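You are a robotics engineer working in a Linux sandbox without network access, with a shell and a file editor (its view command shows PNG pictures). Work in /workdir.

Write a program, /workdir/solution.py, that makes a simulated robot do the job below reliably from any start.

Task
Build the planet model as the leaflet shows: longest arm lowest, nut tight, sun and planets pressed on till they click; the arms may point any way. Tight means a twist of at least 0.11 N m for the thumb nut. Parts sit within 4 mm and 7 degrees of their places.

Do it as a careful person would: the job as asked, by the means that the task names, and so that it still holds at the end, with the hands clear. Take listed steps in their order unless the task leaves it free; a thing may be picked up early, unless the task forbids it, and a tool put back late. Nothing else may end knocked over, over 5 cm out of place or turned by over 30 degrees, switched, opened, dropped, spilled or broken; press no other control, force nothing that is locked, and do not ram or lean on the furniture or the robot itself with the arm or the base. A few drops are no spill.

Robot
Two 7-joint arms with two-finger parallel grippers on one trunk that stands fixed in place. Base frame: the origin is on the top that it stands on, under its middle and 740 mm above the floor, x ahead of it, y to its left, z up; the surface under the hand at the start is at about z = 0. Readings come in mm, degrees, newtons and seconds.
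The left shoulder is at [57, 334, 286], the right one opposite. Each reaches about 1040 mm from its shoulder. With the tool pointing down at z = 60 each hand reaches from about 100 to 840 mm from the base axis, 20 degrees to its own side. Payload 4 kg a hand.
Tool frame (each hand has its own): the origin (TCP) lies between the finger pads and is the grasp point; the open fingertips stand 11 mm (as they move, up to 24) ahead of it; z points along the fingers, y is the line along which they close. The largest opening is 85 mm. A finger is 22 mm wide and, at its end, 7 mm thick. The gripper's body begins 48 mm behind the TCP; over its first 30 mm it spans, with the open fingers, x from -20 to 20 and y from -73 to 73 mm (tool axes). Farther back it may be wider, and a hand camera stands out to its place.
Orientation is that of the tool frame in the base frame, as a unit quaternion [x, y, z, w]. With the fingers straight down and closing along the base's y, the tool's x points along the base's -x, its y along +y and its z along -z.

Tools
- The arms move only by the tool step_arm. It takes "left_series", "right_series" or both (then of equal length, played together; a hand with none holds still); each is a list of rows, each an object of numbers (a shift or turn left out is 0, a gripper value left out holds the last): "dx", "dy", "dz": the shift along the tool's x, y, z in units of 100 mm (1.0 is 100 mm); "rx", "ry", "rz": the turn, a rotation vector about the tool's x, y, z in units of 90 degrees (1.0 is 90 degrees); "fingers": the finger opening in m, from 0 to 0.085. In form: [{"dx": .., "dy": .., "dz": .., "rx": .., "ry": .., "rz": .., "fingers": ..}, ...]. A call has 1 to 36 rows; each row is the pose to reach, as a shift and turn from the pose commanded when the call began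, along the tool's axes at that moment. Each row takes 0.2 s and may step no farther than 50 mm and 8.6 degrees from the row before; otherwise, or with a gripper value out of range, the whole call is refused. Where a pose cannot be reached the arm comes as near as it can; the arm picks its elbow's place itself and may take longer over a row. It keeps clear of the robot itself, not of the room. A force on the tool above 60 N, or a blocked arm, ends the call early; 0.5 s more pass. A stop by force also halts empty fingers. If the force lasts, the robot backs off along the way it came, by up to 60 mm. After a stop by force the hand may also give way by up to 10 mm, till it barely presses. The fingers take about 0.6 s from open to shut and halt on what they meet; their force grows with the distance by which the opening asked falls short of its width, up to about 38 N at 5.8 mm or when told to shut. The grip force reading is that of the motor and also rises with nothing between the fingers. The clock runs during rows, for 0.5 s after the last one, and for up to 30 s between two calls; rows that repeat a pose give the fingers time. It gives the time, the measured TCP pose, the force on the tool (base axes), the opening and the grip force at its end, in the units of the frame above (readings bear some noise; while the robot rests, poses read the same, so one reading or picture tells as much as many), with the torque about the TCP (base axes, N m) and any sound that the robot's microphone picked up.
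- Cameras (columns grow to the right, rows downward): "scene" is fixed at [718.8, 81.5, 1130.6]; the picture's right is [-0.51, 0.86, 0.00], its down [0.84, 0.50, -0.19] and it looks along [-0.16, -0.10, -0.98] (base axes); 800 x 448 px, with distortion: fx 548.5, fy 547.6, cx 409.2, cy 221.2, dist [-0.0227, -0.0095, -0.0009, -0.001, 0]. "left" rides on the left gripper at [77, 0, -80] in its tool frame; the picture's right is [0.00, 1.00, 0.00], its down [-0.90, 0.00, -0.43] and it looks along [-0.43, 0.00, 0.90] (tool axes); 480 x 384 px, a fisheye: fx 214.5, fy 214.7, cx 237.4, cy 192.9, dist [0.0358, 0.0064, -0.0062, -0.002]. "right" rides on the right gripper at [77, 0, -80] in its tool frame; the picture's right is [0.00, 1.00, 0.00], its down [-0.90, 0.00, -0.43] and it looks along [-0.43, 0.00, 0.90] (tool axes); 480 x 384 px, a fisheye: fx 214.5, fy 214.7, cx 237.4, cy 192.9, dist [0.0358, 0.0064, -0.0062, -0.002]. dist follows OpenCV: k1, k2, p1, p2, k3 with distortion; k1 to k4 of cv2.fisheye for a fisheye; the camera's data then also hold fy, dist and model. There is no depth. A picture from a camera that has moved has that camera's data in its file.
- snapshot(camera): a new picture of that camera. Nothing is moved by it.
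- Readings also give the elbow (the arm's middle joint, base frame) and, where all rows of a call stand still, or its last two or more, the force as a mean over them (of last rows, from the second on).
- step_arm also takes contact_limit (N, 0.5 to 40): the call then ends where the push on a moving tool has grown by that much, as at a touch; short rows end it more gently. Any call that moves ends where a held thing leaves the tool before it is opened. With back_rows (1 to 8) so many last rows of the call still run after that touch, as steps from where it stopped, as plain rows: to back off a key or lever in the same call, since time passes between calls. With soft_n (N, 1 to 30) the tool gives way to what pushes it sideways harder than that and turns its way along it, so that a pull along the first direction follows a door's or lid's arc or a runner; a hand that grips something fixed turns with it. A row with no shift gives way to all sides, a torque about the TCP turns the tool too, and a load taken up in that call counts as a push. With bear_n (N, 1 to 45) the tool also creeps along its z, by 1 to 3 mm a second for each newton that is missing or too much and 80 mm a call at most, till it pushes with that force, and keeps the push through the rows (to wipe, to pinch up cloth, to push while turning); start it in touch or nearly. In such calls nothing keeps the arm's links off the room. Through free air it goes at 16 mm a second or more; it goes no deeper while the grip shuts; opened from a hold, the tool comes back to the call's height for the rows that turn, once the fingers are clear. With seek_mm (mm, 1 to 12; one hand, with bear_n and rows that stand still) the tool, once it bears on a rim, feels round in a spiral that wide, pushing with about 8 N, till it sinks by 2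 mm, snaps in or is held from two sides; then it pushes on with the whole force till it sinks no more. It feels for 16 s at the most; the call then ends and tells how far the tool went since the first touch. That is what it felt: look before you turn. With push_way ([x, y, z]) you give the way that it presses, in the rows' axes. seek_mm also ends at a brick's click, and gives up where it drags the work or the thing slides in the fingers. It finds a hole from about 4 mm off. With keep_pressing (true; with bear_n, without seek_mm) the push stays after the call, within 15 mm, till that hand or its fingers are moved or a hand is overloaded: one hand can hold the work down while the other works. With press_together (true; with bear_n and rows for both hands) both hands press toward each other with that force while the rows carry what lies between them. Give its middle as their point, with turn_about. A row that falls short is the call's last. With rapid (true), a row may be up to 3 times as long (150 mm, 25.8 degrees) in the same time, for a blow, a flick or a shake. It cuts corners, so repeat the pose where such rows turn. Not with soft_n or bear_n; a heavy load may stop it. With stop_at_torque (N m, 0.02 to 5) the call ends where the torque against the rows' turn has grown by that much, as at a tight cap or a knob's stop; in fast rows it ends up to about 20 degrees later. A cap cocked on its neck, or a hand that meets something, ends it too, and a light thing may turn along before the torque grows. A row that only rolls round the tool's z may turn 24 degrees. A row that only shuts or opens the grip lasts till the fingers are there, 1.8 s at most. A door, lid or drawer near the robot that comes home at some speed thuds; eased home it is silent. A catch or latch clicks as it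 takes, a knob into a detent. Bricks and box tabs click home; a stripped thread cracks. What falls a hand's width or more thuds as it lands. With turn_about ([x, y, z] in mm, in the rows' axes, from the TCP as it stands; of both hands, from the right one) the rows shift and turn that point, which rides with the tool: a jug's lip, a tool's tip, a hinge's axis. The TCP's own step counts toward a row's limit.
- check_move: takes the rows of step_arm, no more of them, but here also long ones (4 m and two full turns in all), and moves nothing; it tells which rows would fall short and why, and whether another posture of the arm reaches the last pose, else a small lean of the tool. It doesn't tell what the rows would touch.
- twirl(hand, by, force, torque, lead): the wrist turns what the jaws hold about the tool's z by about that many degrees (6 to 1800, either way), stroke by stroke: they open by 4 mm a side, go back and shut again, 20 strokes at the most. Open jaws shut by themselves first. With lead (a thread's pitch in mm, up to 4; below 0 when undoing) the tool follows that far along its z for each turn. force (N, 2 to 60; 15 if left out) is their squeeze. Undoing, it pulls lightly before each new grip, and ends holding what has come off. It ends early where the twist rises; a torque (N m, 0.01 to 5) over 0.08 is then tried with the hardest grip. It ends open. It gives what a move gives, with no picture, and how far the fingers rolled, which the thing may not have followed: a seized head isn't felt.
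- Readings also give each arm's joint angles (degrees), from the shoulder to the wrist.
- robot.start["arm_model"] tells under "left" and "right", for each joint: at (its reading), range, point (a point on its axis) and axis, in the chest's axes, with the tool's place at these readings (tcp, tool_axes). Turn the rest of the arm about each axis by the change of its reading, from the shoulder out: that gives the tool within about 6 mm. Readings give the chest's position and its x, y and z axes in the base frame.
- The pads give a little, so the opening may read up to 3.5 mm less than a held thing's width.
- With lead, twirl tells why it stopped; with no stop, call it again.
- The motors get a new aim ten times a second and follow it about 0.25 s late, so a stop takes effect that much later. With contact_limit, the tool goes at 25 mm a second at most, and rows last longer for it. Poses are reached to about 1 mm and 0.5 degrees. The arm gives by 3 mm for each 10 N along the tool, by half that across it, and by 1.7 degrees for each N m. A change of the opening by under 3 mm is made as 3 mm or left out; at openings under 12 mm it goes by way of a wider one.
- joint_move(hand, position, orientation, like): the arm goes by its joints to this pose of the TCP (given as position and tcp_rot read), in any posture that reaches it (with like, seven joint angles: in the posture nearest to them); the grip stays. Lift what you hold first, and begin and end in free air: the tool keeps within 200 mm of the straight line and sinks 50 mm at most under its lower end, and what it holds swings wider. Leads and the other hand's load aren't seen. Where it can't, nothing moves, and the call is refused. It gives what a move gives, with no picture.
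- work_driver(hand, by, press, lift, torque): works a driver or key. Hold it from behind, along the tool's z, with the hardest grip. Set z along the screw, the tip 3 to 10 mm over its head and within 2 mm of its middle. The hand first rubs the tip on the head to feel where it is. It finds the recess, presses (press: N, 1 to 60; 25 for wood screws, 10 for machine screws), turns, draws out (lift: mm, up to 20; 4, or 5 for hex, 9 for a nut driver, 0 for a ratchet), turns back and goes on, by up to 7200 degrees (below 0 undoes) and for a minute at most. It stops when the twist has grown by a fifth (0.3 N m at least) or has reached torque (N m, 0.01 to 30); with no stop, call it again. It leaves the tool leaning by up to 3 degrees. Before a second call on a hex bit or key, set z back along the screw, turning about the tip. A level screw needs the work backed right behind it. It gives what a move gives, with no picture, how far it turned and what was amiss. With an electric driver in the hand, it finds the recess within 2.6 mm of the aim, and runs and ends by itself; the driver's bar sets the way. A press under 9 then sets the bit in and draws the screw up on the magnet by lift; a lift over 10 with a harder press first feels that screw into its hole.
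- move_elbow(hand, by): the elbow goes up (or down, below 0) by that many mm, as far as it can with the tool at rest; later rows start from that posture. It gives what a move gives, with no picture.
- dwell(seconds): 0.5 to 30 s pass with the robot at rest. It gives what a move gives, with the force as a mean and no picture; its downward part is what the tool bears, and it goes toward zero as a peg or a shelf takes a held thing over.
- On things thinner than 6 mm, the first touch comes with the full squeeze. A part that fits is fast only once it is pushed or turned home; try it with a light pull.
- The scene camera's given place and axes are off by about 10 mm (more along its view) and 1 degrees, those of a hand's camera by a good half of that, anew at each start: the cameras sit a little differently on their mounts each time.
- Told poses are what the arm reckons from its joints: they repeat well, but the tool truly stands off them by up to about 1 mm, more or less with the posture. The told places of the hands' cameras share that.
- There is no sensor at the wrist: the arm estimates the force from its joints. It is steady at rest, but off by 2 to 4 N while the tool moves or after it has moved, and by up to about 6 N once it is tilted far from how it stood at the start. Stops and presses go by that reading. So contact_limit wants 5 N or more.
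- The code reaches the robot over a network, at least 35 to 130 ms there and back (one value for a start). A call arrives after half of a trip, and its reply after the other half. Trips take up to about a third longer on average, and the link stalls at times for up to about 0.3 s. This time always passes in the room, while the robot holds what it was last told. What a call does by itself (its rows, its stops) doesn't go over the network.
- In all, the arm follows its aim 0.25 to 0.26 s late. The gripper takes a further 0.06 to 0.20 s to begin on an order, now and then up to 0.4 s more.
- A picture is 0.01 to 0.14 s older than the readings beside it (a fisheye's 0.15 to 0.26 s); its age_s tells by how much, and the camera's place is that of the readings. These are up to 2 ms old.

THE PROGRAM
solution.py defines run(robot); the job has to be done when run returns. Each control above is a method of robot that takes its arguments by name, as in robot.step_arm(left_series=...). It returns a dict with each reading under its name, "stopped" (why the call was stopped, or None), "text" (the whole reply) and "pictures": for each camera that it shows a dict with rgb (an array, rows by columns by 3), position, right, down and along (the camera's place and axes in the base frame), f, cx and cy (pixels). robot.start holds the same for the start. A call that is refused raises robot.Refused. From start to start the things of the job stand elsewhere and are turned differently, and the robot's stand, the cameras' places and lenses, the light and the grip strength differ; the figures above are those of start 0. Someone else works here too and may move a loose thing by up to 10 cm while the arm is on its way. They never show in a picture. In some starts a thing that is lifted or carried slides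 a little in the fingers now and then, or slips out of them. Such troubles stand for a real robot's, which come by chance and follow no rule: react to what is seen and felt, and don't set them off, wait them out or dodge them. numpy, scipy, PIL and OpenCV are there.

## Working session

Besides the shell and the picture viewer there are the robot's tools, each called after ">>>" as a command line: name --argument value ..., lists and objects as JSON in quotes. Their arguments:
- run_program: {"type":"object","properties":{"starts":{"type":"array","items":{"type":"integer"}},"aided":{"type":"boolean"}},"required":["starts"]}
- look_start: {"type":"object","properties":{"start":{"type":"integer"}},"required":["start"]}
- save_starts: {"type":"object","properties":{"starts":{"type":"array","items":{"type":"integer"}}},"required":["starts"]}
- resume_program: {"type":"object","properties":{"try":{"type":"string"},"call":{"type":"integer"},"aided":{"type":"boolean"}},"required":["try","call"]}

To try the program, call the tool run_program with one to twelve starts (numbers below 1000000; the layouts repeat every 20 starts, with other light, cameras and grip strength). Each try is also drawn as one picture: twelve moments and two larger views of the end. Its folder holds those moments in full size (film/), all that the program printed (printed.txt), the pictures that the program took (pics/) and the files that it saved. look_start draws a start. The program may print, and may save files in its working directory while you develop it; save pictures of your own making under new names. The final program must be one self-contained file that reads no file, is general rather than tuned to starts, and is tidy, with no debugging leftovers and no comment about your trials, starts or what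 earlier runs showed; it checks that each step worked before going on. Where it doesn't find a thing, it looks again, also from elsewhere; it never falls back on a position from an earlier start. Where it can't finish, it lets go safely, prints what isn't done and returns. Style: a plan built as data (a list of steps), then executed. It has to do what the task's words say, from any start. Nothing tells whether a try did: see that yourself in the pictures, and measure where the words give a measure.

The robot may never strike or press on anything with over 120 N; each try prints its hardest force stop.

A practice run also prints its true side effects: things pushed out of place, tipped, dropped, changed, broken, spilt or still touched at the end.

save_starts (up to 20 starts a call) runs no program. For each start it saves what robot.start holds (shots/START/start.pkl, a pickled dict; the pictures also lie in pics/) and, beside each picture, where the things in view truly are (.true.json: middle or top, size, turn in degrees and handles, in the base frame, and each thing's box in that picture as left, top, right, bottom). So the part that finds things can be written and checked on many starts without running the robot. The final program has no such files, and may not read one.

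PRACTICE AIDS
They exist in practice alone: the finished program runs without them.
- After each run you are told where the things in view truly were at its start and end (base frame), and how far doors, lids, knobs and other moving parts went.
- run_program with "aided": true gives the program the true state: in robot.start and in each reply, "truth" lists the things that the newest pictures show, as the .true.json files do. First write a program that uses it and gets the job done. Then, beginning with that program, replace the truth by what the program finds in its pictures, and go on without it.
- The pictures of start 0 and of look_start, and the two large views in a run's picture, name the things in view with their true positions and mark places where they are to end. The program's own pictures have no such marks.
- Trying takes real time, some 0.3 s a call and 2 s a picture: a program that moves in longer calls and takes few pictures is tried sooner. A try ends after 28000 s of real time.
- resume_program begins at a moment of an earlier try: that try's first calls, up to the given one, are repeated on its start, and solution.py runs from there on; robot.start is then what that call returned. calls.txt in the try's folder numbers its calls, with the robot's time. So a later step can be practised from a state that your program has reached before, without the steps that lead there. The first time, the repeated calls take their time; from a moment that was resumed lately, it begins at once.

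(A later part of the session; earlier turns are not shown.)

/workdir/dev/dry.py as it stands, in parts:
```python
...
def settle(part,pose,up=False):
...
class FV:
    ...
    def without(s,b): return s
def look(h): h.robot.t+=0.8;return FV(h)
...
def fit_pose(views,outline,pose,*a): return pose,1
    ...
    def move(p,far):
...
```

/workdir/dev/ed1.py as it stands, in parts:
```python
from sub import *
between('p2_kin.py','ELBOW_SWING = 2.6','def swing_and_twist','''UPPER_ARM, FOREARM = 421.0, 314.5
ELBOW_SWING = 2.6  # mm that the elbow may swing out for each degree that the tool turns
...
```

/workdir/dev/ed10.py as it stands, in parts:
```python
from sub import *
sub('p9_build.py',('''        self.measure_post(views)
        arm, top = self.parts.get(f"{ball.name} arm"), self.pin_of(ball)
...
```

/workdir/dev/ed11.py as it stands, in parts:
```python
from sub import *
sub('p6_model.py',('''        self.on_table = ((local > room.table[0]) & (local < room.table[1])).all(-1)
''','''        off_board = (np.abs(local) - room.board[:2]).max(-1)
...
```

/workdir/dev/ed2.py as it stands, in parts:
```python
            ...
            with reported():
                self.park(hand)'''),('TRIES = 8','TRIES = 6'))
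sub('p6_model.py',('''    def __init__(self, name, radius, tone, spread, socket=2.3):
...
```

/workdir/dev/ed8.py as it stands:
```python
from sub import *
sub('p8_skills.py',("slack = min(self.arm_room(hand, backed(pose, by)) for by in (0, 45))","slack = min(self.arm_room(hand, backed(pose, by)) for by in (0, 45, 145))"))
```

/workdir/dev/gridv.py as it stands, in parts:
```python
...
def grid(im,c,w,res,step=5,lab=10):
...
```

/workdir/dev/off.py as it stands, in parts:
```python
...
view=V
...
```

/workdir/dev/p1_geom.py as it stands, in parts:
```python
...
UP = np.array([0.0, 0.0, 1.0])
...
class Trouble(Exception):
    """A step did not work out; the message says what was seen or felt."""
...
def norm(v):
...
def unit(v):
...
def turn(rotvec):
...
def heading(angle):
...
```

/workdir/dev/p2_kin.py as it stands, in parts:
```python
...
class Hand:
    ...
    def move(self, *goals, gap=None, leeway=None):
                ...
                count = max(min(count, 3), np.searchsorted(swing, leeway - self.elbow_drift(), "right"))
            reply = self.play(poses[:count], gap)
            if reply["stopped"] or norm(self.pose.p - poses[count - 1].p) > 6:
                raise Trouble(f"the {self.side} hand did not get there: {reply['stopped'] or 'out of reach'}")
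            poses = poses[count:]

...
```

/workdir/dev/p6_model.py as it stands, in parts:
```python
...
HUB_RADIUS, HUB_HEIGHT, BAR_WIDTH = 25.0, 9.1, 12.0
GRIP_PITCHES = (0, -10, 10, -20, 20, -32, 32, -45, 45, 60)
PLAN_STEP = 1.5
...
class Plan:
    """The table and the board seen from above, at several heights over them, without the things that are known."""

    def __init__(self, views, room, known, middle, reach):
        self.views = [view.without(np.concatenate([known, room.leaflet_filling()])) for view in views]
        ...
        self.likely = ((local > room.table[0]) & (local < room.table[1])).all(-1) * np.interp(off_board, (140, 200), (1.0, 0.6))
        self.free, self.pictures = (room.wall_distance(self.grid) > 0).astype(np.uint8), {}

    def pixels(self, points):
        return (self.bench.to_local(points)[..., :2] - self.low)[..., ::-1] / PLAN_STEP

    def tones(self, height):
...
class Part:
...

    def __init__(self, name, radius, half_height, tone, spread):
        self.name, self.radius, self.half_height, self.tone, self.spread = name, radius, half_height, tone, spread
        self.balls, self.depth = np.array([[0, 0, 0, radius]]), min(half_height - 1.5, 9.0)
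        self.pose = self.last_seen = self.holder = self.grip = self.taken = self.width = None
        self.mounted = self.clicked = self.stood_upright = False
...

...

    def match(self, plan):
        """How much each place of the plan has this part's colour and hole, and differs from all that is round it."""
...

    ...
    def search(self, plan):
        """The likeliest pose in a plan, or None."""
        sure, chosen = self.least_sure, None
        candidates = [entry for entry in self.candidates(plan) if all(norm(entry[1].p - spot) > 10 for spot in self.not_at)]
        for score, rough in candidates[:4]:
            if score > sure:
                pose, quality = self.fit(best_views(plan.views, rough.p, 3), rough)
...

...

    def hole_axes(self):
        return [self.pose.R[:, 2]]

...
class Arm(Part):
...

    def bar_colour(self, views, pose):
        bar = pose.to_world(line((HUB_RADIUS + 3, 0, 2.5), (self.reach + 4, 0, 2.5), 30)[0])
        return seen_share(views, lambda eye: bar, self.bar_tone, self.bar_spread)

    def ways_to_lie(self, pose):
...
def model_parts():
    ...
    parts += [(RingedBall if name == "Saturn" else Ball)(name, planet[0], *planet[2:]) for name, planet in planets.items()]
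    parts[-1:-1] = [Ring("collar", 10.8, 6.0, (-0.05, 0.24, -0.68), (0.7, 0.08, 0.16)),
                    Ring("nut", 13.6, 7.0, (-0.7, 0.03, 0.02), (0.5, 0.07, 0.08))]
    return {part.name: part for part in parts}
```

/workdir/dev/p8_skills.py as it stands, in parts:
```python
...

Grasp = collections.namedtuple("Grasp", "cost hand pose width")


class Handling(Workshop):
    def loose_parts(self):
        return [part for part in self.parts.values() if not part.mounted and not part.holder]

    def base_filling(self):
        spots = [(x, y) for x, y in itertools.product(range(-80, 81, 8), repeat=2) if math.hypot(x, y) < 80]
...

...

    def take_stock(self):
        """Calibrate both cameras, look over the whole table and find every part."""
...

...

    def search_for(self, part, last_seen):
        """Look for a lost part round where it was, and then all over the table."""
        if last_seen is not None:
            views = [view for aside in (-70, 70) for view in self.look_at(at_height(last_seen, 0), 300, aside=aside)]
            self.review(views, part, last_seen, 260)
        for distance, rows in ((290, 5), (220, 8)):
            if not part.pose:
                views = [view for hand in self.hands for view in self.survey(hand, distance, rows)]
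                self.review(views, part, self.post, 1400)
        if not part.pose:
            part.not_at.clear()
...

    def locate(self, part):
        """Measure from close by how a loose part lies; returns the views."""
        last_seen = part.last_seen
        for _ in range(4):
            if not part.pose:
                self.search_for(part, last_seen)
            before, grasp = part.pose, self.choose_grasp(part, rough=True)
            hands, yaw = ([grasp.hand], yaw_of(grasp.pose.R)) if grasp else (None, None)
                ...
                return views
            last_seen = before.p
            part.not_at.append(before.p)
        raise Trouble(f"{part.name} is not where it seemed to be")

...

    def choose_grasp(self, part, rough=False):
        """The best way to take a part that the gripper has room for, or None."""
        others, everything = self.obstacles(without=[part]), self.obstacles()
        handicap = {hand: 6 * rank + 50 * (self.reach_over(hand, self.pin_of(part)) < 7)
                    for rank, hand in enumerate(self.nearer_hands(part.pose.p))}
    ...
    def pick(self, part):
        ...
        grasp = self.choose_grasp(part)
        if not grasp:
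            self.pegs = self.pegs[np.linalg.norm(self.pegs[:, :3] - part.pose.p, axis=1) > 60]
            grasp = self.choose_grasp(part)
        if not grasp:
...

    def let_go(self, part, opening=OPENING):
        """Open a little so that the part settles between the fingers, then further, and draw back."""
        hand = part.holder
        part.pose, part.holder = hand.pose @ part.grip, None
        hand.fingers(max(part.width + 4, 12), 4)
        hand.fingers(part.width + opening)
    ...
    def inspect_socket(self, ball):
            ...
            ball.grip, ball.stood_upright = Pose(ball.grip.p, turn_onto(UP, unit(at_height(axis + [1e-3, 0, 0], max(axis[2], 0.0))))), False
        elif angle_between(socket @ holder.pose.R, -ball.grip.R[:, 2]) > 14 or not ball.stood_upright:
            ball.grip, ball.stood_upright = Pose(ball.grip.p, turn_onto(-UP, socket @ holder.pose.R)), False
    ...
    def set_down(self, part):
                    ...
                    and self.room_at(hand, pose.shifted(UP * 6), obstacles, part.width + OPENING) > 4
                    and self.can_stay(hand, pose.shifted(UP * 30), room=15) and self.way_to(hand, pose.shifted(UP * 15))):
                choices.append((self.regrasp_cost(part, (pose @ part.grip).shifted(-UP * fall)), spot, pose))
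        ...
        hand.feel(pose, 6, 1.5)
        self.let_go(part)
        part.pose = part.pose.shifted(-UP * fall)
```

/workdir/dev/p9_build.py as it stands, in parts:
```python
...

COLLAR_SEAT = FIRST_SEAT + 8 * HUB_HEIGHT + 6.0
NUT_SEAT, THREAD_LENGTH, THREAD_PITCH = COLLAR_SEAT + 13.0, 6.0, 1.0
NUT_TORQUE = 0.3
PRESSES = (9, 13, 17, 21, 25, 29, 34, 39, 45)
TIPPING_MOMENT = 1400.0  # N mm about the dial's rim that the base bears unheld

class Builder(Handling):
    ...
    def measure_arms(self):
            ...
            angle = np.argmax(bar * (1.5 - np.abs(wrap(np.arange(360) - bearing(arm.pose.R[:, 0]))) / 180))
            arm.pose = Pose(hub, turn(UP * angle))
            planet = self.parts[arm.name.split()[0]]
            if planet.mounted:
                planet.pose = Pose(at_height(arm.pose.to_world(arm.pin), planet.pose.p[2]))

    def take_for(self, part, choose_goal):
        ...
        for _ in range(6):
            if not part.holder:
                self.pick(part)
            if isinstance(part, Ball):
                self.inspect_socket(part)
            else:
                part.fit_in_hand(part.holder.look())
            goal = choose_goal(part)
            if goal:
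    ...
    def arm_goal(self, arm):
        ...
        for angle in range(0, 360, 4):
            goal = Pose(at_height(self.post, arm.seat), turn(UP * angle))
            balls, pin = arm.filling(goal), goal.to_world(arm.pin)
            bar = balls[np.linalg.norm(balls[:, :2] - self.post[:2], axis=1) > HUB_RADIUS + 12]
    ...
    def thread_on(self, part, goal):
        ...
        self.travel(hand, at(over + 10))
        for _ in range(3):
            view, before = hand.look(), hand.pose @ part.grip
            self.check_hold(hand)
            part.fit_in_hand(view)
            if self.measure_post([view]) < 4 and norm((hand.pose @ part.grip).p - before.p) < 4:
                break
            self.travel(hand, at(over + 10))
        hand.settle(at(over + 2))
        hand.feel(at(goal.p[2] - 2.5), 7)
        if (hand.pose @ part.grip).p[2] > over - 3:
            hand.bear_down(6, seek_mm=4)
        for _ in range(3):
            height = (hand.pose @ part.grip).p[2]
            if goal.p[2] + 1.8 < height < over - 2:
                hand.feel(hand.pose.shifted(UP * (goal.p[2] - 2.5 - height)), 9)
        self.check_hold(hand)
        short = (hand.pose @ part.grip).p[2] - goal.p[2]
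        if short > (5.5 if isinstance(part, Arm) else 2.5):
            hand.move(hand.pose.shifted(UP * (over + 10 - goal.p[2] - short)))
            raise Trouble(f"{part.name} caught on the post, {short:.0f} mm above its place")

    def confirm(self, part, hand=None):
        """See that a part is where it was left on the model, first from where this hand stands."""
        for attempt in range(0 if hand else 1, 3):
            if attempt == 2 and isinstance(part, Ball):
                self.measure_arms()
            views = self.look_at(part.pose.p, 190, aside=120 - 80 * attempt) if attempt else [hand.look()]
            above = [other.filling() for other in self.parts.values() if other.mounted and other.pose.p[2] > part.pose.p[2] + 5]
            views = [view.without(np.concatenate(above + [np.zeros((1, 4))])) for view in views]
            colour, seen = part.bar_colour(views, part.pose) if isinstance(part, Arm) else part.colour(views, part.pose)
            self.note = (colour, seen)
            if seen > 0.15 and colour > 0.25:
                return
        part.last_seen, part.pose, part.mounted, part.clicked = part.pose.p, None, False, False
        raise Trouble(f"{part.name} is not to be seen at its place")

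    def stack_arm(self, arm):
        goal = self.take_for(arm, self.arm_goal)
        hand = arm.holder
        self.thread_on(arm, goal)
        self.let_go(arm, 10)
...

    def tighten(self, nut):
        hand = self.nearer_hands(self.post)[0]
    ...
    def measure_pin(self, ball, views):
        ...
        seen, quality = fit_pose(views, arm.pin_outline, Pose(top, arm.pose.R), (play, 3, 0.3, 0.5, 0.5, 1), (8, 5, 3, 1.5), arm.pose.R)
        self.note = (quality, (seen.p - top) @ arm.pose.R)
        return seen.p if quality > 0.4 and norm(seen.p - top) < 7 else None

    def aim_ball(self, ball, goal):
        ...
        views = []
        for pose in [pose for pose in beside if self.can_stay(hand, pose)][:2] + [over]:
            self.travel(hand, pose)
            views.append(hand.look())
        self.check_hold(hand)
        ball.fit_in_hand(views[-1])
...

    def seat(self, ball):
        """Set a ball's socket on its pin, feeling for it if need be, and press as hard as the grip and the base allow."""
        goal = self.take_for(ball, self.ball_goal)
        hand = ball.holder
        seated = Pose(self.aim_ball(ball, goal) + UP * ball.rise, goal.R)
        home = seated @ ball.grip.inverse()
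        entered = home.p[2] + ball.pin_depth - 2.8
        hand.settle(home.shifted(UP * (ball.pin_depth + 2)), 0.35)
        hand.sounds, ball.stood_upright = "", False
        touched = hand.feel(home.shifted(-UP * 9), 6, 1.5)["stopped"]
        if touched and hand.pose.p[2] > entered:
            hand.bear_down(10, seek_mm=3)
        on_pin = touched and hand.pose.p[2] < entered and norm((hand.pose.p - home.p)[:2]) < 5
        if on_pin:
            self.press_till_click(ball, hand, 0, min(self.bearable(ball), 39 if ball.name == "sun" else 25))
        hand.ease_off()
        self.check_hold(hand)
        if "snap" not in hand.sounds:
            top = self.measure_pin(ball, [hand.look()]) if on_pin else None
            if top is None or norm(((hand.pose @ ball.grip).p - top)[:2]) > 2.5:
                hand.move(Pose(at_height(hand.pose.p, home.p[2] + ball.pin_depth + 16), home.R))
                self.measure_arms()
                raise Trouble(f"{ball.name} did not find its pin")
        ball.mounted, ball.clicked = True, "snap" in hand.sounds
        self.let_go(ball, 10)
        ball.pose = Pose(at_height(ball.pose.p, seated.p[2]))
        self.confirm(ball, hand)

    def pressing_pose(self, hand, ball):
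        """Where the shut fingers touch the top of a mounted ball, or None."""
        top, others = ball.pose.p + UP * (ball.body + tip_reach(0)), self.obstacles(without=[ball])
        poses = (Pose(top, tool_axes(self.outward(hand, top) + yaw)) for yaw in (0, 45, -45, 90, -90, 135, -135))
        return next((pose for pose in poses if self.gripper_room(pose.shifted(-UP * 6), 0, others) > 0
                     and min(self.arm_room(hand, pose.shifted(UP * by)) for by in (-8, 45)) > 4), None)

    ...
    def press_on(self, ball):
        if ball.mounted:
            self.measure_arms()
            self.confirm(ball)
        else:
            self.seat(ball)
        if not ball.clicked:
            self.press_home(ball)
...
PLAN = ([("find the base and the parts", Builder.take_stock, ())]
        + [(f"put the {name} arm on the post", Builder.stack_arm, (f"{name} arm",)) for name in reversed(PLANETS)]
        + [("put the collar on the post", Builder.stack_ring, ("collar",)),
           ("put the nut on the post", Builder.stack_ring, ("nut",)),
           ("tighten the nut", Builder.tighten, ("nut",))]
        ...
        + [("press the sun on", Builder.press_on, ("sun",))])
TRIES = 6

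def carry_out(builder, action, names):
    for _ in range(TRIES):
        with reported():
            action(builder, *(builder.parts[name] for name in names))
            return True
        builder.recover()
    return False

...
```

View /tmp/m.png

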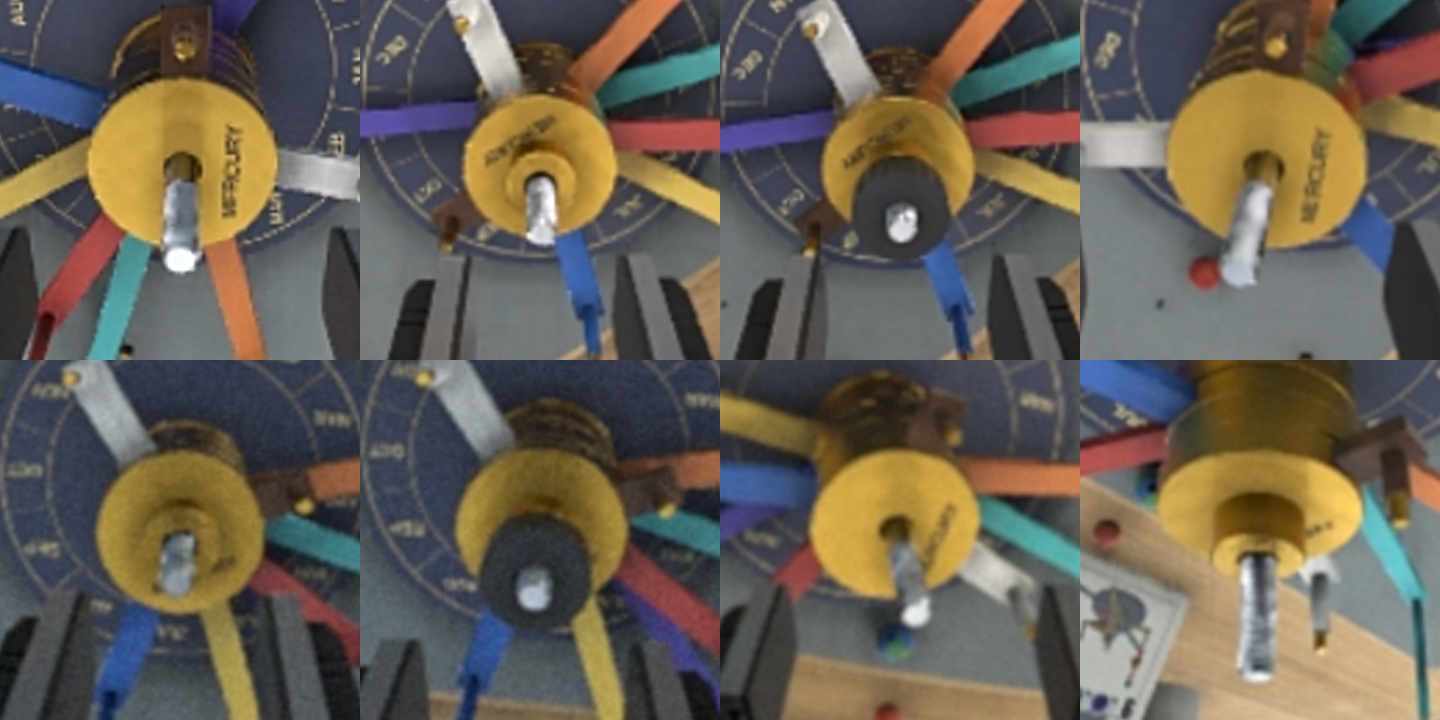

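```bash
cd /workdir/dev; python3 - <<'E'
from sub import *
sub('p2_kin.py',
('''            reply = self.play(poses[:count], gap)
            if reply["stopped"] or norm(self.pose.p - poses[count - 1].p) > 6:
''','''            reply, end = self.play(poses[:count], gap), poses[count - 1]
            if not reply["stopped"] and norm(self.pose.p - end.p) > 3:
                reply = self.play(self.path([end, end]), gap)
            if reply["stopped"] or norm(self.pose.p - end.p) > 6:
'''))
sub('p6_model.py',
('''    """The table and the board seen from above, at several heights over them, without the things that are known."""

    def __init__(self, views, room, known, middle, reach):''','''    """The table and the board, or else the dial, seen from above at several heights, without the things that are known."""

    def __init__(self, views, room, known, middle, reach, dial=None):'''),
('''        self.free, self.pictures = (room.wall_distance(self.grid) > 0).astype(np.uint8), {}
''','''        self.free, self.pictures = (room.wall_distance(self.grid) > 0).astype(np.uint8), {}
        if dial is not None:
            self.grid[..., 2] = DIAL_TOP
            self.likely = 0.8 * (np.linalg.norm(self.grid[..., :2] - dial[:2], axis=-1) < DIAL_RADIUS)
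'''),
('''    def match(self, plan):''','''    def shows_at(self, views, pose):
        colour, seen = self.colour(views, pose)
        return seen > 0.15 and colour > 0.25

    def match(self, plan):'''),
('''        """The likeliest pose in a plan, or None."""
        sure, chosen = self.least_sure, None
        candidates = [entry for entry in self.candidates(plan) if all(norm(entry[1].p - spot) > 10 for spot in self.not_at)]
        for score, rough in candidates[:4]:
''','''        """The likeliest pose in a plan, or None; the place where the part was seen last counts for more."""
        sure, chosen = self.least_sure, None
        candidates = [(score * (1.4 if self.last_seen is not None and norm(rough.p - self.last_seen) < 12 else 1), rough)
                      for score, rough in self.candidates(plan) if all(norm(rough.p - spot) > 10 for spot in self.not_at)]
        for score, rough in sorted(candidates, key=lambda entry: -entry[0])[:6]:
'''),
('''    def __init__(self, name, radius, half_height, tone, spread):
        super().__init__(name, radius, half_height, tone, spread)
        self.balls = ring_filling(radius - half_height + 1, half_height, 10)
''','''    def __init__(self, name, radius, half_height, seat, tone, spread):
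        super().__init__(name, radius, half_height, tone, spread)
        self.seat, self.balls = seat, ring_filling(radius - half_height + 1, half_height, 10)
'''),
('''    def hole_axes(self):
        return [axis for''','''    def shows_at(self, views, pose):
        return super().shows_at(views, pose) and fit_pose(views, self.outline, pose, (1, 1, 1.5, 0.01, 0.01, 0.01), (3, 2, 1.5))[1] > 0.44

    def hole_axes(self):
        return [axis for'''),
('''    def bar_colour(self, views, pose):
        bar = pose.to_world(line((HUB_RADIUS + 3, 0, 2.5), (self.reach + 4, 0, 2.5), 30)[0])
        return seen_share(views, lambda eye: bar, self.bar_tone, self.bar_spread)
''','''    def shows_at(self, views, pose):
        bar = pose.to_world(line((HUB_RADIUS + 3, 0, 2.5), (self.reach + 4, 0, 2.5), 30)[0])
        colour, seen = seen_share(views, lambda eye: bar, self.bar_tone, self.bar_spread)
        return seen > 0.15 and colour > 0.25
'''),
('''[Ring("collar", 10.8, 6.0, (-0.05''','''[Ring("collar", 10.8, 6.0, COLLAR_SEAT, (-0.05'''),
('''Ring("nut", 13.6, 7.0, (-0.7''','''Ring("nut", 13.6, 7.0, NUT_SEAT + THREAD_LENGTH, (-0.7'''),
('''GRIP_PITCHES =''','''COLLAR_SEAT = FIRST_SEAT + 8 * HUB_HEIGHT + 6.0
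NUT_SEAT, THREAD_LENGTH, THREAD_PITCH = COLLAR_SEAT + 13.0, 6.0, 1.0
GRIP_PITCHES ='''))

between('p8_skills.py','    def base_filling(self):','    def take_stock(self):','''    def base_filling(self, radius):
        spots = [(x, y) for x, y in itertools.product(range(-80, 81, 8), repeat=2) if math.hypot(x, y) < radius - 5]
        return np.array([[*(self.post + (x, y, DIAL_TOP - 8)), 8.0] for x, y in spots])

    def ground(self, part):
        """A part cannot lie deeper than on the dial, the mat or the table."""
        on_dial = norm((part.pose.p - self.post)[:2]) < DIAL_RADIUS - 8
        lowest = (DIAL_TOP if on_dial else self.room.floor_height(part.pose.p, -8)) + part.half_height
        part.pose = part.pose.shifted(UP * max(0.0, lowest - part.pose.p[2]))

    def search_plan(self, plan, parts):
        for part in parts:
            part.pose = part.search(plan)
            if part.pose:
                self.ground(part)
                plan.take_out(part)

    def find(self, views, wanted, middle, reach):
        """Search the views for these loose parts, within reach of a point; those not found become unknown."""
        for part in wanted:
            part.last_seen, part.pose = part.pose.p if part.pose else part.last_seen, None
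        self.pegs = self.pegs[np.abs(self.room.bench.to_local(self.pegs[:, :3]) - self.room.bench.to_local(middle)).max(1) > reach / 2]
        for arms in (True, False):
            plan = Plan(views, self.room, np.concatenate([self.obstacles(), self.base_filling(DIAL_RADIUS)]), middle, reach)
            self.search_plan(plan, [part for part in wanted if isinstance(part, Arm) == arms])
        pegs = plan.pegs()
        self.pegs = np.concatenate([self.pegs, pegs[np.linalg.norm(pegs[:, :2] - middle[:2], axis=1) < 0.7 * reach]])
        missing = [part for part in wanted if not part.pose]
        if missing and norm(middle - self.post) < reach + DIAL_RADIUS:
            known = np.concatenate([self.obstacles(), self.base_filling(HUB_RADIUS + 5)])
            self.search_plan(Plan(views, self.room, known, self.post, 2 * DIAL_RADIUS, self.post), missing)

''')
sub('p8_skills.py',
('''        """Look for a lost part round where it was, and then all over the table."""''','''        """Look for a lost part round where it was, and then all over the table and from all sides under the model."""'''),
('''    def search_for(self, part, last_seen):''','''    def search_for(self, part):'''),
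('''        if last_seen is not None:
            views = [view for aside in (-70, 70) for view in self.look_at(at_height(last_seen, 0), 300, aside=aside)]
            self.review(views, part, last_seen, 260)
''','''        if part.last_seen is not None:
            views = [view for aside in (-70, 70) for view in self.look_at(at_height(part.last_seen, 0), 300, aside=aside)]
            self.review(views, part, part.last_seen, 260)
'''),
('''                self.review(views, part, self.post, 1400)
        if not part.pose:''','''                views += [view for angle in range(distance, distance + 360, 90) for view in self.look_at(self.post + 70 * heading(angle), distance)]
                self.review(views, part, self.post, 1400)
        if not part.pose:'''),
('''        last_seen = part.last_seen
        for _ in range(4):
            if not part.pose:
                self.search_for(part, last_seen)
''','''        for _ in range(4):
            if not part.pose:
                self.search_for(part)
'''),
('''            last_seen = before.p
''',''),
('''    def choose_grasp(self, part, rough=False):
        """The best way to take a part that the gripper has room for, or None."""
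        others, everything = self.obstacles(without=[part]), self.obstacles()
''','''    def choose_grasp(self, part, rough=False, ignoring=()):
        """The best way to take a part that the gripper has room for, or None."""
        others, everything = self.obstacles(without=[part, *ignoring]), self.obstacles(without=ignoring)
'''),
('''        if not grasp:
            raise Trouble(f"there is no room to take {part.name}")
''','''        if not grasp:
            raise NoRoom(f"there is no room to take {part.name}")
'''),
('''    def let_go(self, part, opening=OPENING):
        """Open a little so that the part settles between the fingers, then further, and draw back."""
        hand = part.holder
        part.pose, part.holder = hand.pose @ part.grip, None
''','''    def let_go(self, part, resting, opening=OPENING):
        """Open a little so that the part comes to rest between the fingers, then further, and draw back."""
        hand = part.holder
        part.pose, part.holder = resting, None
'''),
('''        self.let_go(part)
        part.pose = part.pose.shifted(-UP * fall)''','''        self.let_go(part, (hand.pose @ part.grip).shifted(-UP * fall))'''),
('-ball.grip.R[:, 2]) > 14 or','-ball.grip.R[:, 2]) > 16 or'),
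('''Grasp = collections.namedtuple("Grasp", "cost hand pose width")
''','''Grasp = collections.namedtuple("Grasp", "cost hand pose width")


class NoRoom(Trouble):
    """Other things keep the gripper from a part."""
'''))

sub('p9_build.py',
('''COLLAR_SEAT = FIRST_SEAT + 8 * HUB_HEIGHT + 6.0
NUT_SEAT, THREAD_LENGTH, THREAD_PITCH = COLLAR_SEAT + 13.0, 6.0, 1.0
''',''),
('''TIPPING_MOMENT =''','''PIN_SAG = 0.033  # mm that a pin gives way under the lightest press, for each mm from the post
TIPPING_MOMENT ='''),
('''            arm.pose = Pose(hub, turn(UP * angle))
            planet = self.parts[arm.name.split()[0]]
            if planet.mounted:
                planet.pose = Pose(at_height(arm.pose.to_world(arm.pin), planet.pose.p[2]))
''','''            self.point_arm(arm, angle)

    def riders(self, arm):
        """An arm, and its planet if that is on."""
        return [part for part in (arm, self.parts[arm.name.split()[0]]) if part.mounted]

    def place_of(self, part, angle=0.0):
        """Where a part belongs on the model; an arm points at this angle."""
        if isinstance(part, Ball):
            return Pose(self.pin_of(part) + UP * part.rise)
        return Pose(at_height(self.post, part.seat), turn(UP * angle))

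    def point_arm(self, arm, angle):
        for part in self.riders(arm):
            part.pose = self.place_of(part, angle)

    def swings(self, arm, grasp):
        """For each way round, the least turn (if any) that takes an arm out of a grasp's way, as the pushing finger's poses."""
        riders, now = self.riders(arm), bearing(arm.pose.R[:, 0])
        others, balls = self.obstacles(without=riders), np.concatenate([part.filling() for part in riders])
        balls = np.column_stack([arm.pose.to_local(balls[:, :3]), balls[:, 3]])[np.linalg.norm(balls[:, :2] - self.post[:2], axis=1) > 30]
        loose = np.concatenate([part.filling() for part in self.loose_parts() if part.pose])
        girth, height = (riders[-1].radius, riders[-1].pose.p[2] - 3) if len(riders) > 1 else (3.0, PIN_TOP - 11)

        def filling(angle):
            return np.column_stack([self.place_of(arm, angle).to_world(balls[:, :3]), balls[:, 3]])

        def finger(angle, sense, away, yaw):
            frame = self.place_of(arm, angle)
            return Pose(at_height(frame.to_world([arm.reach, -sense * (girth + 7 + away), 0]), height + tip_reach(0)), tool_axes(angle + yaw))

        least = min(self.load_room(filling(now), loose) - 0.5, 1)
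        for sense in (1, -1):
            angles = [now]
            while len(angles) < 40 and self.load_room(filling(angles[-1]), loose) > least:
                if len(angles) > 3 and self.leaves_room(filling(angles[-3]), grasp):
                    for hand, yaw in itertools.product(self.nearer_hands(arm.pose.to_world(arm.pin)), (0, 180)):
                        poses = [finger(now, sense, 9, yaw)] + [finger(angle, sense, 0, yaw) for angle in angles]
                        if (all(self.gripper_room(pose, 0, others) > 0 and self.arm_room(hand, pose) > 4 for pose in poses)
                                and len(self.between_stops(hand, poses)) and self.can_stay(hand, poses[0].shifted(UP * 45), 0, 2)):
                            yield hand, poses, angles[-1]
                    break
                angles.append(angles[-1] + sense * 4)

    def leaves_room(self, balls, grasp):
        return min(self.gripper_room(backed(grasp.pose, by), grasp.width + OPENING, balls) for by in (8, 25, 45, 90)) > 2.5

    def make_room(self, part):
        """Push aside the mounted arms that keep the gripper from a part, the nearest ones first."""
        arms = sorted(self.mounted_arms(), key=lambda arm: np.linalg.norm(arm.filling()[32:, :2] - part.pose.p[:2], axis=1).min())
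        grasps = (self.choose_grasp(part, ignoring=sum(map(self.riders, arms[:count]), [])) for count in range(1, len(arms) + 1))
        grasp = next((grasp for grasp in grasps if grasp), None)
        if grasp:
            self.measure_arms()
        for arm in arms * bool(grasp):
            balls = np.concatenate([rider.filling() for rider in self.riders(arm)])[32:]
            swings = [] if self.leaves_room(balls, grasp) else sorted(self.swings(arm, grasp), key=lambda swing: len(swing[1]))
            for hand, poses, angle in swings[:1]:
                self.travel(hand, poses[0].shifted(UP * 45), 0)
                if not hand.feel(poses[0], 7)["stopped"]:
                    hand.play(poses[1:37], contact_limit=15)
                    self.point_arm(arm, angle)
                    hand.move(hand.pose.shifted(3 * unit(poses[-2].p - poses[-1].p)))
                hand.move(hand.pose.shifted(UP * 45))
                self.measure_arms()
'''),
('''            if not part.holder:
                self.pick(part)
''','''            try:
                if not part.holder:
                    self.pick(part)
            except NoRoom:
                self.make_room(part)
                self.pick(part)
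'''),
('''            goal = Pose(at_height(self.post, arm.seat), turn(UP * angle))
''','''            goal = self.place_of(arm, angle)
'''))
between('p9_build.py','''        for _ in range(3):
            height = (hand.pose''','    def tighten(self, nut):','''        for _ in range(3):
            height = (hand.pose @ part.grip).p[2]
            if goal.p[2] + 4 < height < over - 2:
                hand.feel(hand.pose.shifted(UP * (goal.p[2] - 2.5 - height)), 9)
        self.check_hold(hand)
        height = (hand.pose @ part.grip).p[2]
        hand.ease_off()
        if height > (goal.p[2] + 6 if isinstance(part, Arm) else over - 6):
            hand.move(hand.pose.shifted(UP * (over + 10 - height)))
            self.set_down(part)
            raise Trouble(f"{part.name} caught on the post, {height - goal.p[2]:.0f} mm above its place")

    def confirm(self, part, hand=None):
        """See that a part is at its place on the model, first from where this hand stands."""
        for attempt in range(0 if hand else 1, 4):
            if attempt == 2:
                self.measure_arms()
            views = self.look_at(part.pose.p, 190, aside=(60, -40, -110)[attempt - 1]) if attempt else [hand.look()]
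            above = [other.filling() for other in self.parts.values() if other.mounted and other.pose.p[2] > part.pose.p[2] + 5]
            if views and part.shows_at([view.without(np.concatenate(above + [np.zeros((1, 4))])) for view in views], part.pose):
                return
        part.last_seen, part.pose, part.mounted, part.clicked = part.pose.p, None, False, False
        raise Trouble(f"{part.name} is not to be seen at its place")

    def is_on(self, part):
        """Whether a part is on the model already; one that was lost right over its place may have dropped there."""
        if not part.pose and not part.holder and part.last_seen is not None and norm((part.last_seen - self.pin_of(part))[:2]) < 80:
            part.pose, part.mounted = self.place_of(part), True
        if part.mounted:
            with reported():
                self.measure_arms()
                self.confirm(part)
        return part.mounted

    def stack(self, part):
        """Put an arm or a ring on the post. The collar slides down the last of the way; the nut rests on the thread."""
        if not self.is_on(part):
            goal = self.take_for(part, self.arm_goal if isinstance(part, Arm) else self.ring_goal)
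            hand = part.holder
            self.thread_on(part, goal)
            part.mounted = True
            self.let_go(part, self.place_of(part, bearing(goal.R[:, 0])), 10)
            self.confirm(part, hand)

''')
between('p9_build.py','    def seat(self, ball):','    def pressing_pose(','''    def seat(self, ball):
        """Set a ball's socket on its pin, feeling for it if need be, and press as hard as the grip and the base allow."""
        goal = self.take_for(ball, self.ball_goal)
        hand, sag = ball.holder, PIN_SAG * norm((goal.p - self.post)[:2])
        seated = Pose(self.aim_ball(ball, goal) + UP * ball.rise, goal.R)
        home = seated @ ball.grip.inverse()

        def entered(deepest):
            shift = hand.pose.p - home.p
            return -deepest < shift[2] + sag < ball.pin_depth / 2 and norm(shift[:2]) < 5

        hand.settle(home.shifted(UP * (ball.pin_depth + 2)), 0.35)
        hand.sounds, ball.stood_upright = "", False
        if hand.feel(home.shifted(-UP * (7 + sag)), 6, 1.5)["stopped"]:
            for way in ({"soft_n": 3}, {"seek_mm": 3}):
                if "snap" not in hand.sounds and not (entered(99) and "seek_mm" in way):
                    hand.bear_down(PRESSES[0], **way)
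        if entered(6):
            self.press_till_click(ball, hand, PRESSES[1], min(self.bearable(ball), 39 if ball.name == "sun" else 25))
        hand.ease_off()
        self.check_hold(hand)
        if "snap" not in hand.sounds:
            on_pin = entered(6)
            hand.feel(Pose(at_height(hand.pose.p, home.p[2] + 1), home.R), 20, 1.5)
            if not on_pin:
                hand.move(hand.pose.shifted(UP * (ball.pin_depth + 16)))
                self.set_down(ball)
                self.measure_arms()
                raise Trouble(f"{ball.name} did not find its pin")
        ball.mounted, ball.clicked = True, "snap" in hand.sounds
        self.let_go(ball, Pose(at_height((hand.pose @ ball.grip).p, seated.p[2])), 10)
        self.confirm(ball, hand)

''')
sub('p9_build.py',
('''if self.can_stay(hand, pose)][:2] + [over]:
            self.travel(hand, pose)
            views.append(hand.look())
''','''if self.can_stay(hand, pose)]:
            if len(views) < 2 and self.way_to(hand, pose):
                self.travel(hand, pose)
                views.append(hand.look())
        self.travel(hand, over)
        views.append(hand.look())
'''),
('''        if ball.mounted:
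            self.measure_arms()
            self.confirm(ball)
        else:
            self.seat(ball)
''','''        if not self.is_on(ball):
            self.seat(ball)
'''),
('''Builder.stack_arm, (f"{name} arm",))''','''Builder.stack, (f"{name} arm",))'''),
('''Builder.stack_ring, ("collar",)''','''Builder.stack, ("collar",)'''),
('''Builder.stack_ring, ("nut",)''','''Builder.stack, ("nut",)'''),
('''    for _ in range(TRIES):
        with reported():
            action(builder, *(builder.parts[name] for name in names))
            return True
        builder.recover()
''','''    for attempt in range(TRIES):
        with reported():
            action(builder, *(builder.parts[name] for name in names))
            return True
        builder.recover()
        if attempt % 2:
            builder.clear_hands()
'''),
('TRIES = 6','TRIES = 8'),
('''        self.note = (quality, (seen.p - top) @ arm.pose.R)
''',''),
('''                                and len(self.between_stops(hand, poses)) and self.can_stay''','''                                and self.can_stay'''))
E
grep -n "note\|stack_\|bar_colour\|let_go\|search_for\|base_filling" dry.py devhelp.py; sed -n 1,200p dry.py | cut -c1-220
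```

```text
dry.py:6:def note(*a):
dry.py:7:    W['notes'].append(f"[{W['step']}] "+' '.join(map(str,a)))
dry.py:10:def print(*a): note(*a)
dry.py:90:    if not views: note('no views of',part.name)
dry.py:105:    if not [v for a in(-60,60) for v in s.look_at(s.post+UP*PIN_TOP,220,aside=a)]: note('no view of arms')
dry.py:110:    W.update(r=r,b=b,rng=rng,notes=[],min={},step='start',need={},picks={},T={});T=W['T'];t0=time.time()
dry.py:134:            if c<6 or v<4: note(h.side,'cal',c,'survey',v)
dry.py:141:    for x in list(dict.fromkeys(W['notes']))[:5]: _p('      ',x)
devhelp.py:61:traced(Handling,'choose_grasp');traced(Handling,'search_for',None,True)
devhelp.py:66:traced(Builder,'best_goal');traced(Builder,'thread_on',None,True);traced(Builder,'confirm',lambda s,p,*h:brief(s.note)+tru(p),True);traced(Builder,'press_home',None,True);traced(Builder,'choose_hold');traced(Builder,'measure_pin',lambda s,*a:brief(getattr(s,'note',0)))
devhelp.py:70:    notes=[];f=self.fit
devhelp.py:72:        r=f(v,p);notes.append('%.2f'%r[1]);return r
devhelp.py:75:        r=c(plan);notes.append('scores '+' '.join('%.2f'%x[0] for x in r[:3])+' q');return r
devhelp.py:79:    log('   search',self.name,*notes,brief(r));return r
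# dry run of the planner with a kinematic fake robot: python3 dry.py seeds... (seed%20 = layout; seed>=20 adds random moves and tilts)
exec(open('/workdir/dev/off.py').read())
import inspect,io
ST=pickle.load(open('/workdir/dev/states.pkl','rb'));VERB=os.environ.get('V')
W={}
def note(*a):
    W['notes'].append(f"[{W['step']}] "+' '.join(map(str,a)))
    if VERB: _p('%.0f'%W['r'].t,*a)
_p=print
def print(*a): note(*a)
def dbg(*a):
    if VERB: _p('%.0f'%W['r'].t,'   ',*a)
def caller(*names):
    f=sys._getframe(1)
    while f:
        if f.f_code.co_name in names: return f
        f=f.f_back
FAC=np.array([0,39,55,121,153])
def settle(part,pose,up=False):
    ax=pose.R[:,2];t=angle_between(ax,UP);fl=float(W['b'].room.floor_height(pose.p,4*up))
    if isinstance(part,Arm): return Pose(at_height(pose.p,fl+4.55),turn(UP*bearing(pose.R[:,0])))
    if isinstance(part,RingedBall): n=0 if t<25 else 35 if t<90 else 145
    elif isinstance(part,Ball): n=FAC[np.abs(FAC-t).argmin()]
    else: n=0 if t<50 else 180 if t>130 else 90
    h=part.radius if isinstance(part,Ring) and n==90 else part.half_height
    return Pose(at_height(pose.p,fl+h),turn(unit(np.cross(UP,ax)+1e-9)*(n-t))@pose.R)
class Fake:
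    class Refused(Exception): pass
    def __init__(s,n):
        s.start=pickle.load(open(f'/workdir/shots/{n}/start.pkl','rb'));s.t=0;s.q={};s.gap={};s.L={};s.held={};s.cmd={}
        for x in('left','right'): s.q[x]=np.array(s.start[x+'_joint angles'],float);s.gap[x]=85;s.L[x]=Linkage(s.start,x);s.cmd[x]=s.L[x].forward(s.q[x])[0]
    def reply(s,**k):
        r=dict(stopped=None,t=s.t)
        for x in s.q:
            P=s.cmd[x];r.update({x+'_position':P.p,x+'_tcp_rot':Rotation.from_matrix(P.R).as_quat(),x+'_finger_gap':s.gap[x],x+'_ft_force':np.zeros(3),x+'_joint angles':s.q[x],x+'_elbow':s.L[x].forward(s.q[x])[1][3]})
        r.update(k);return r
    def track(s,x,pose):
        q=s.q[x].copy();L=s.L[x]
        for _ in range(8):
            now,pts,ax=L.forward(q);miss=np.r_[pose.p-now.p,np.radians(rotvec_of(pose.R@now.R.T))*300]
            if norm(miss)<0.5: break
            J=np.hstack([np.cross(ax,now.p-pts),ax*300]).T
            q=np.clip(q+np.degrees(J.T@np.linalg.solve(J@J.T+30*np.eye(6),miss)),[-175,-126,-175,2,-175,-117,-175],[175,126,175,145,175,117,175])
        s.q[x]=q;s.cmd[x]=pose;b=W['b'];M=W['min']
        def low(k,v):
            if v<M.get(k,(1e9,))[0]: M[k]=(round(v),W['step']+(str(pose.p.round())+str(q.round())+x[0] if k in os.environ.get('K','') else ''))
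        low('j6',q[5]);low('miss',-norm(miss));low('wall',b.room.wall_distance(L.middle_line(q)[:-5]).min())
        if not caller('inspect_socket'): low('arms',np.linalg.norm(s.L['left'].middle_line(s.q['left'])[:,None]-s.L['right'].middle_line(s.q['right']),axis=-1).min())
    def step_arm(s,left_series=None,right_series=None,**o):
        x='left' if left_series else 'right';rows=left_series or right_series;P0=prev=s.cmd[x];s.t+=0.6+0.2*len(rows);out={}
        assert len(rows)<=36
        for r in rows:
            P=P0@Pose(np.array([r['dx'],r['dy'],r['dz']])*100,turn(np.array([r['rx'],r['ry'],r['rz']])*90))
            if norm(P.p-prev.p)>50 or turned(P.R,prev.R)>8.6: raise s.Refused('row too long')
            s.track(x,P);prev=P
        b=W['b'];T=W['T']
        if 'contact_limit' in o:
            f=caller('thread_on','seat','push','pick','set_down','holding_post');up={'thread_on':2.5,'seat':10,'push':12}.get(f and f.f_code.co_name)
            if up: s.track(x,s.cmd[x].shifted(UP*up));out['stopped']='touch'
        if 'bear_n' in o:
            ball=caller('press_till_click').f_locals['ball']
            if o['bear_n']>=W['need'].setdefault(ball.name,W['rng'].uniform(10,26)): out['heard']='snap'
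        if 'fingers' in rows[-1]:
            g=rows[-1]['fingers']*1000;s.gap[x]=g
            if g==0 and caller('pick'):
                v=caller('pick').f_locals;part=v['part'];s.gap[x]=v['width'];s.held[x]=part,s.cmd[x].inverse()@T[part.name];W['picks'][part.name]=W['picks'].get(part.name,0)+1
                dbg('pick',part.name,x,'cost %.0f'%v['grasp'].cost,'at',T[part.name].p.round(),'tilt %.0f lean %.0f w%.0f'%(angle_between(T[part.name].R[:,2],UP),angle_between(s.cmd[x].R[:,2],-UP),v['width']))
            elif x in s.held:
                part,grip=s.held.pop(x);P=s.cmd[x]@grip;T[part.name]=settle(part,P) if caller('set_down') else P
        return s.reply(**out)
    def dwell(s,seconds): s.t+=seconds;return s.reply()
    def move_elbow(s,hand,by):
        q=s.L[hand].solve(s.cmd[hand]);s.t+=1.5
        if q is not None: s.q[hand]=q
        return s.reply()
    def joint_move(s,hand,position,orientation,like): s.q[hand]=np.array(like);s.cmd[hand]=Pose(position,Rotation.from_quat(orientation).as_matrix());s.t+=4;return s.reply()
    def twirl(s,hand,**k): s.t+=200;s.gap[hand]=36;return s.reply(**{'stopped':'rose to the torque','fingers rolled':10})
class FV:
    def __init__(s,h): s.hand=h;s.tool=h.pose;s.eye=s.tool.to_world([77,0,-80])
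    def without(s,b): return s
def look(h): h.robot.t+=0.8;return FV(h)
Hand.look=look
def truth(part):
    for x,(p,g) in W['r'].held.items():
        if p is part: return W['r'].cmd[x]@g
    return W['T'][part.name]
def seen(part):
    P=W['T'][part.name];return Pose(P.p) if type(part) is Ball else P
def review(s,views,part,middle,reach=170):
    if not views: note('no views of',part.name)
    part.pose=seen(part) if views else None
Handling.review=review;Handling.is_gone=lambda *a:False
Part.fit_once=Ring.fit_once=lambda s,v,p,r:(p,1)
def fih(s,v):
    if isinstance(s,Arm):
        r=W['r'];x=s.holder.side;g=s.holder.pose.inverse()@truth(s);R=turn([0,W['rng'].uniform(-4,2),0]);c=np.array([0,0,20.]);s.grip=Pose(c+R@(g.p-c),R@g.R)
Part.fit_in_hand=fih
def fs(s,views,middle):
    P=truth(s);d=-P.R[:,2]
    return d if any(angle_between(d,v.eye-P.p)<68 for v in views) else None
Ball.find_socket=fs
def fit_pose(views,outline,pose,*a): return pose,1
Builder.measure_post=lambda s,v:0
def ma(s):
    if not [v for a in(-60,60) for v in s.look_at(s.post+UP*PIN_TOP,220,aside=a)]: note('no view of arms')
Builder.measure_arms=ma;Builder.confirm=lambda *a:None
def one(seed):
    n=seed%20;S=ST[n];r=Fake(n);b=Builder(r);rng=np.random.default_rng(seed);room=Room.__new__(Room);vars(room).update(S['room'])
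    room.bench,room.leaflet=Pose(*room.bench),Pose(*room.leaflet);b.room,b.post,b.pegs=room,S['post'],S['pegs']
    W.update(r=r,b=b,rng=rng,notes=[],min={},step='start',need={},picks={},T={});T=W['T'];t0=time.time()
    for k,p in b.parts.items(): p.pose=S['parts'][k] and Pose(*S['parts'][k])
    def move(p,far):
        for _ in range(300):
            base=p.pose or Pose(b.post+UP*15);c=settle(p,base.shifted(rng.uniform(0.3,1)*far*heading(rng.uniform(0,360))))
            B=p.filling(c);ob=b.obstacles(without=[p])
            if (np.abs(room.bench.to_local(B[:,:3])[:,:2])<room.board[:2]-5).all() and b.load_room(B+[0,0,15,0],ob+[0,0,15,0])>8 and (np.linalg.norm(B[:,:2]-b.post[:2],axis=1)-B[:,3]).min()>97: p.pose=c;return
    for k,p in b.parts.items():
        if p.pose and p.pose.p[0]<0: p.pose=None
        if not p.pose: move(p,300)
        if k in S['truth'] and S['truth'][k][2]<3 or angle_between(p.pose.R[:,2],UP)<5: p.pose=settle(p,p.pose,p.pose.p[2]-p.half_height>4)
        b.ground(p)
        if seed>=20 and rng.random()<0.3: move(p,100)
    for k,p in b.parts.items():
        T[k]=p.pose
        if type(p) is Ball:
            t=S['truth'][k][2] if k in S['truth'] else 153 if n in{'Venus':(2,10,14,18),'Mercury':(1,3,9,14,18),'sun':(13,18,19)}.get(k,()) else 0
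            if seed>=20 and rng.random()<0.15: t=rng.choice(FAC)
            T[k]=Pose(p.pose.p,turn(t*heading(rng.uniform(0,360))))
    for h in b.hands: h.swing_to(Pose(at_height(h.pose.p,350),tool_axes(b.outward(h,h.pose.p))))
    b.choose_parking()
    def stock(b):
        for h in b.hands:
            c=len(b.calibrate(h));v=len(b.survey(h))
            if c<6 or v<4: note(h.side,'cal',c,'survey',v)
    ok=True
    for words,action,names in [('stock',stock,())]+PLAN[1:]:
        W['step']=names[0] if names else 'stock';dbg(words)
        if not carry_out(b,action,names): ok=False;break
    W['step']='end';b.clear_hands()
    _p(seed,'OK' if ok else 'FAIL','t%.0f cpu%.0f'%(r.t,time.time()-t0),{k:v for k,v in W['picks'].items() if v>1},' '.join(f'{k}={v[0]}({v[1]})' for k,v in W['min'].items()),flush=True)
    for x in list(dict.fromkeys(W['notes']))[:5]: _p('      ',x)
fit_mount=lambda h,v:W['b'].post;balance_colours=lambda *a:None
if __name__=='__main__':
    for a in sys.argv[1:]: one(int(a))
```

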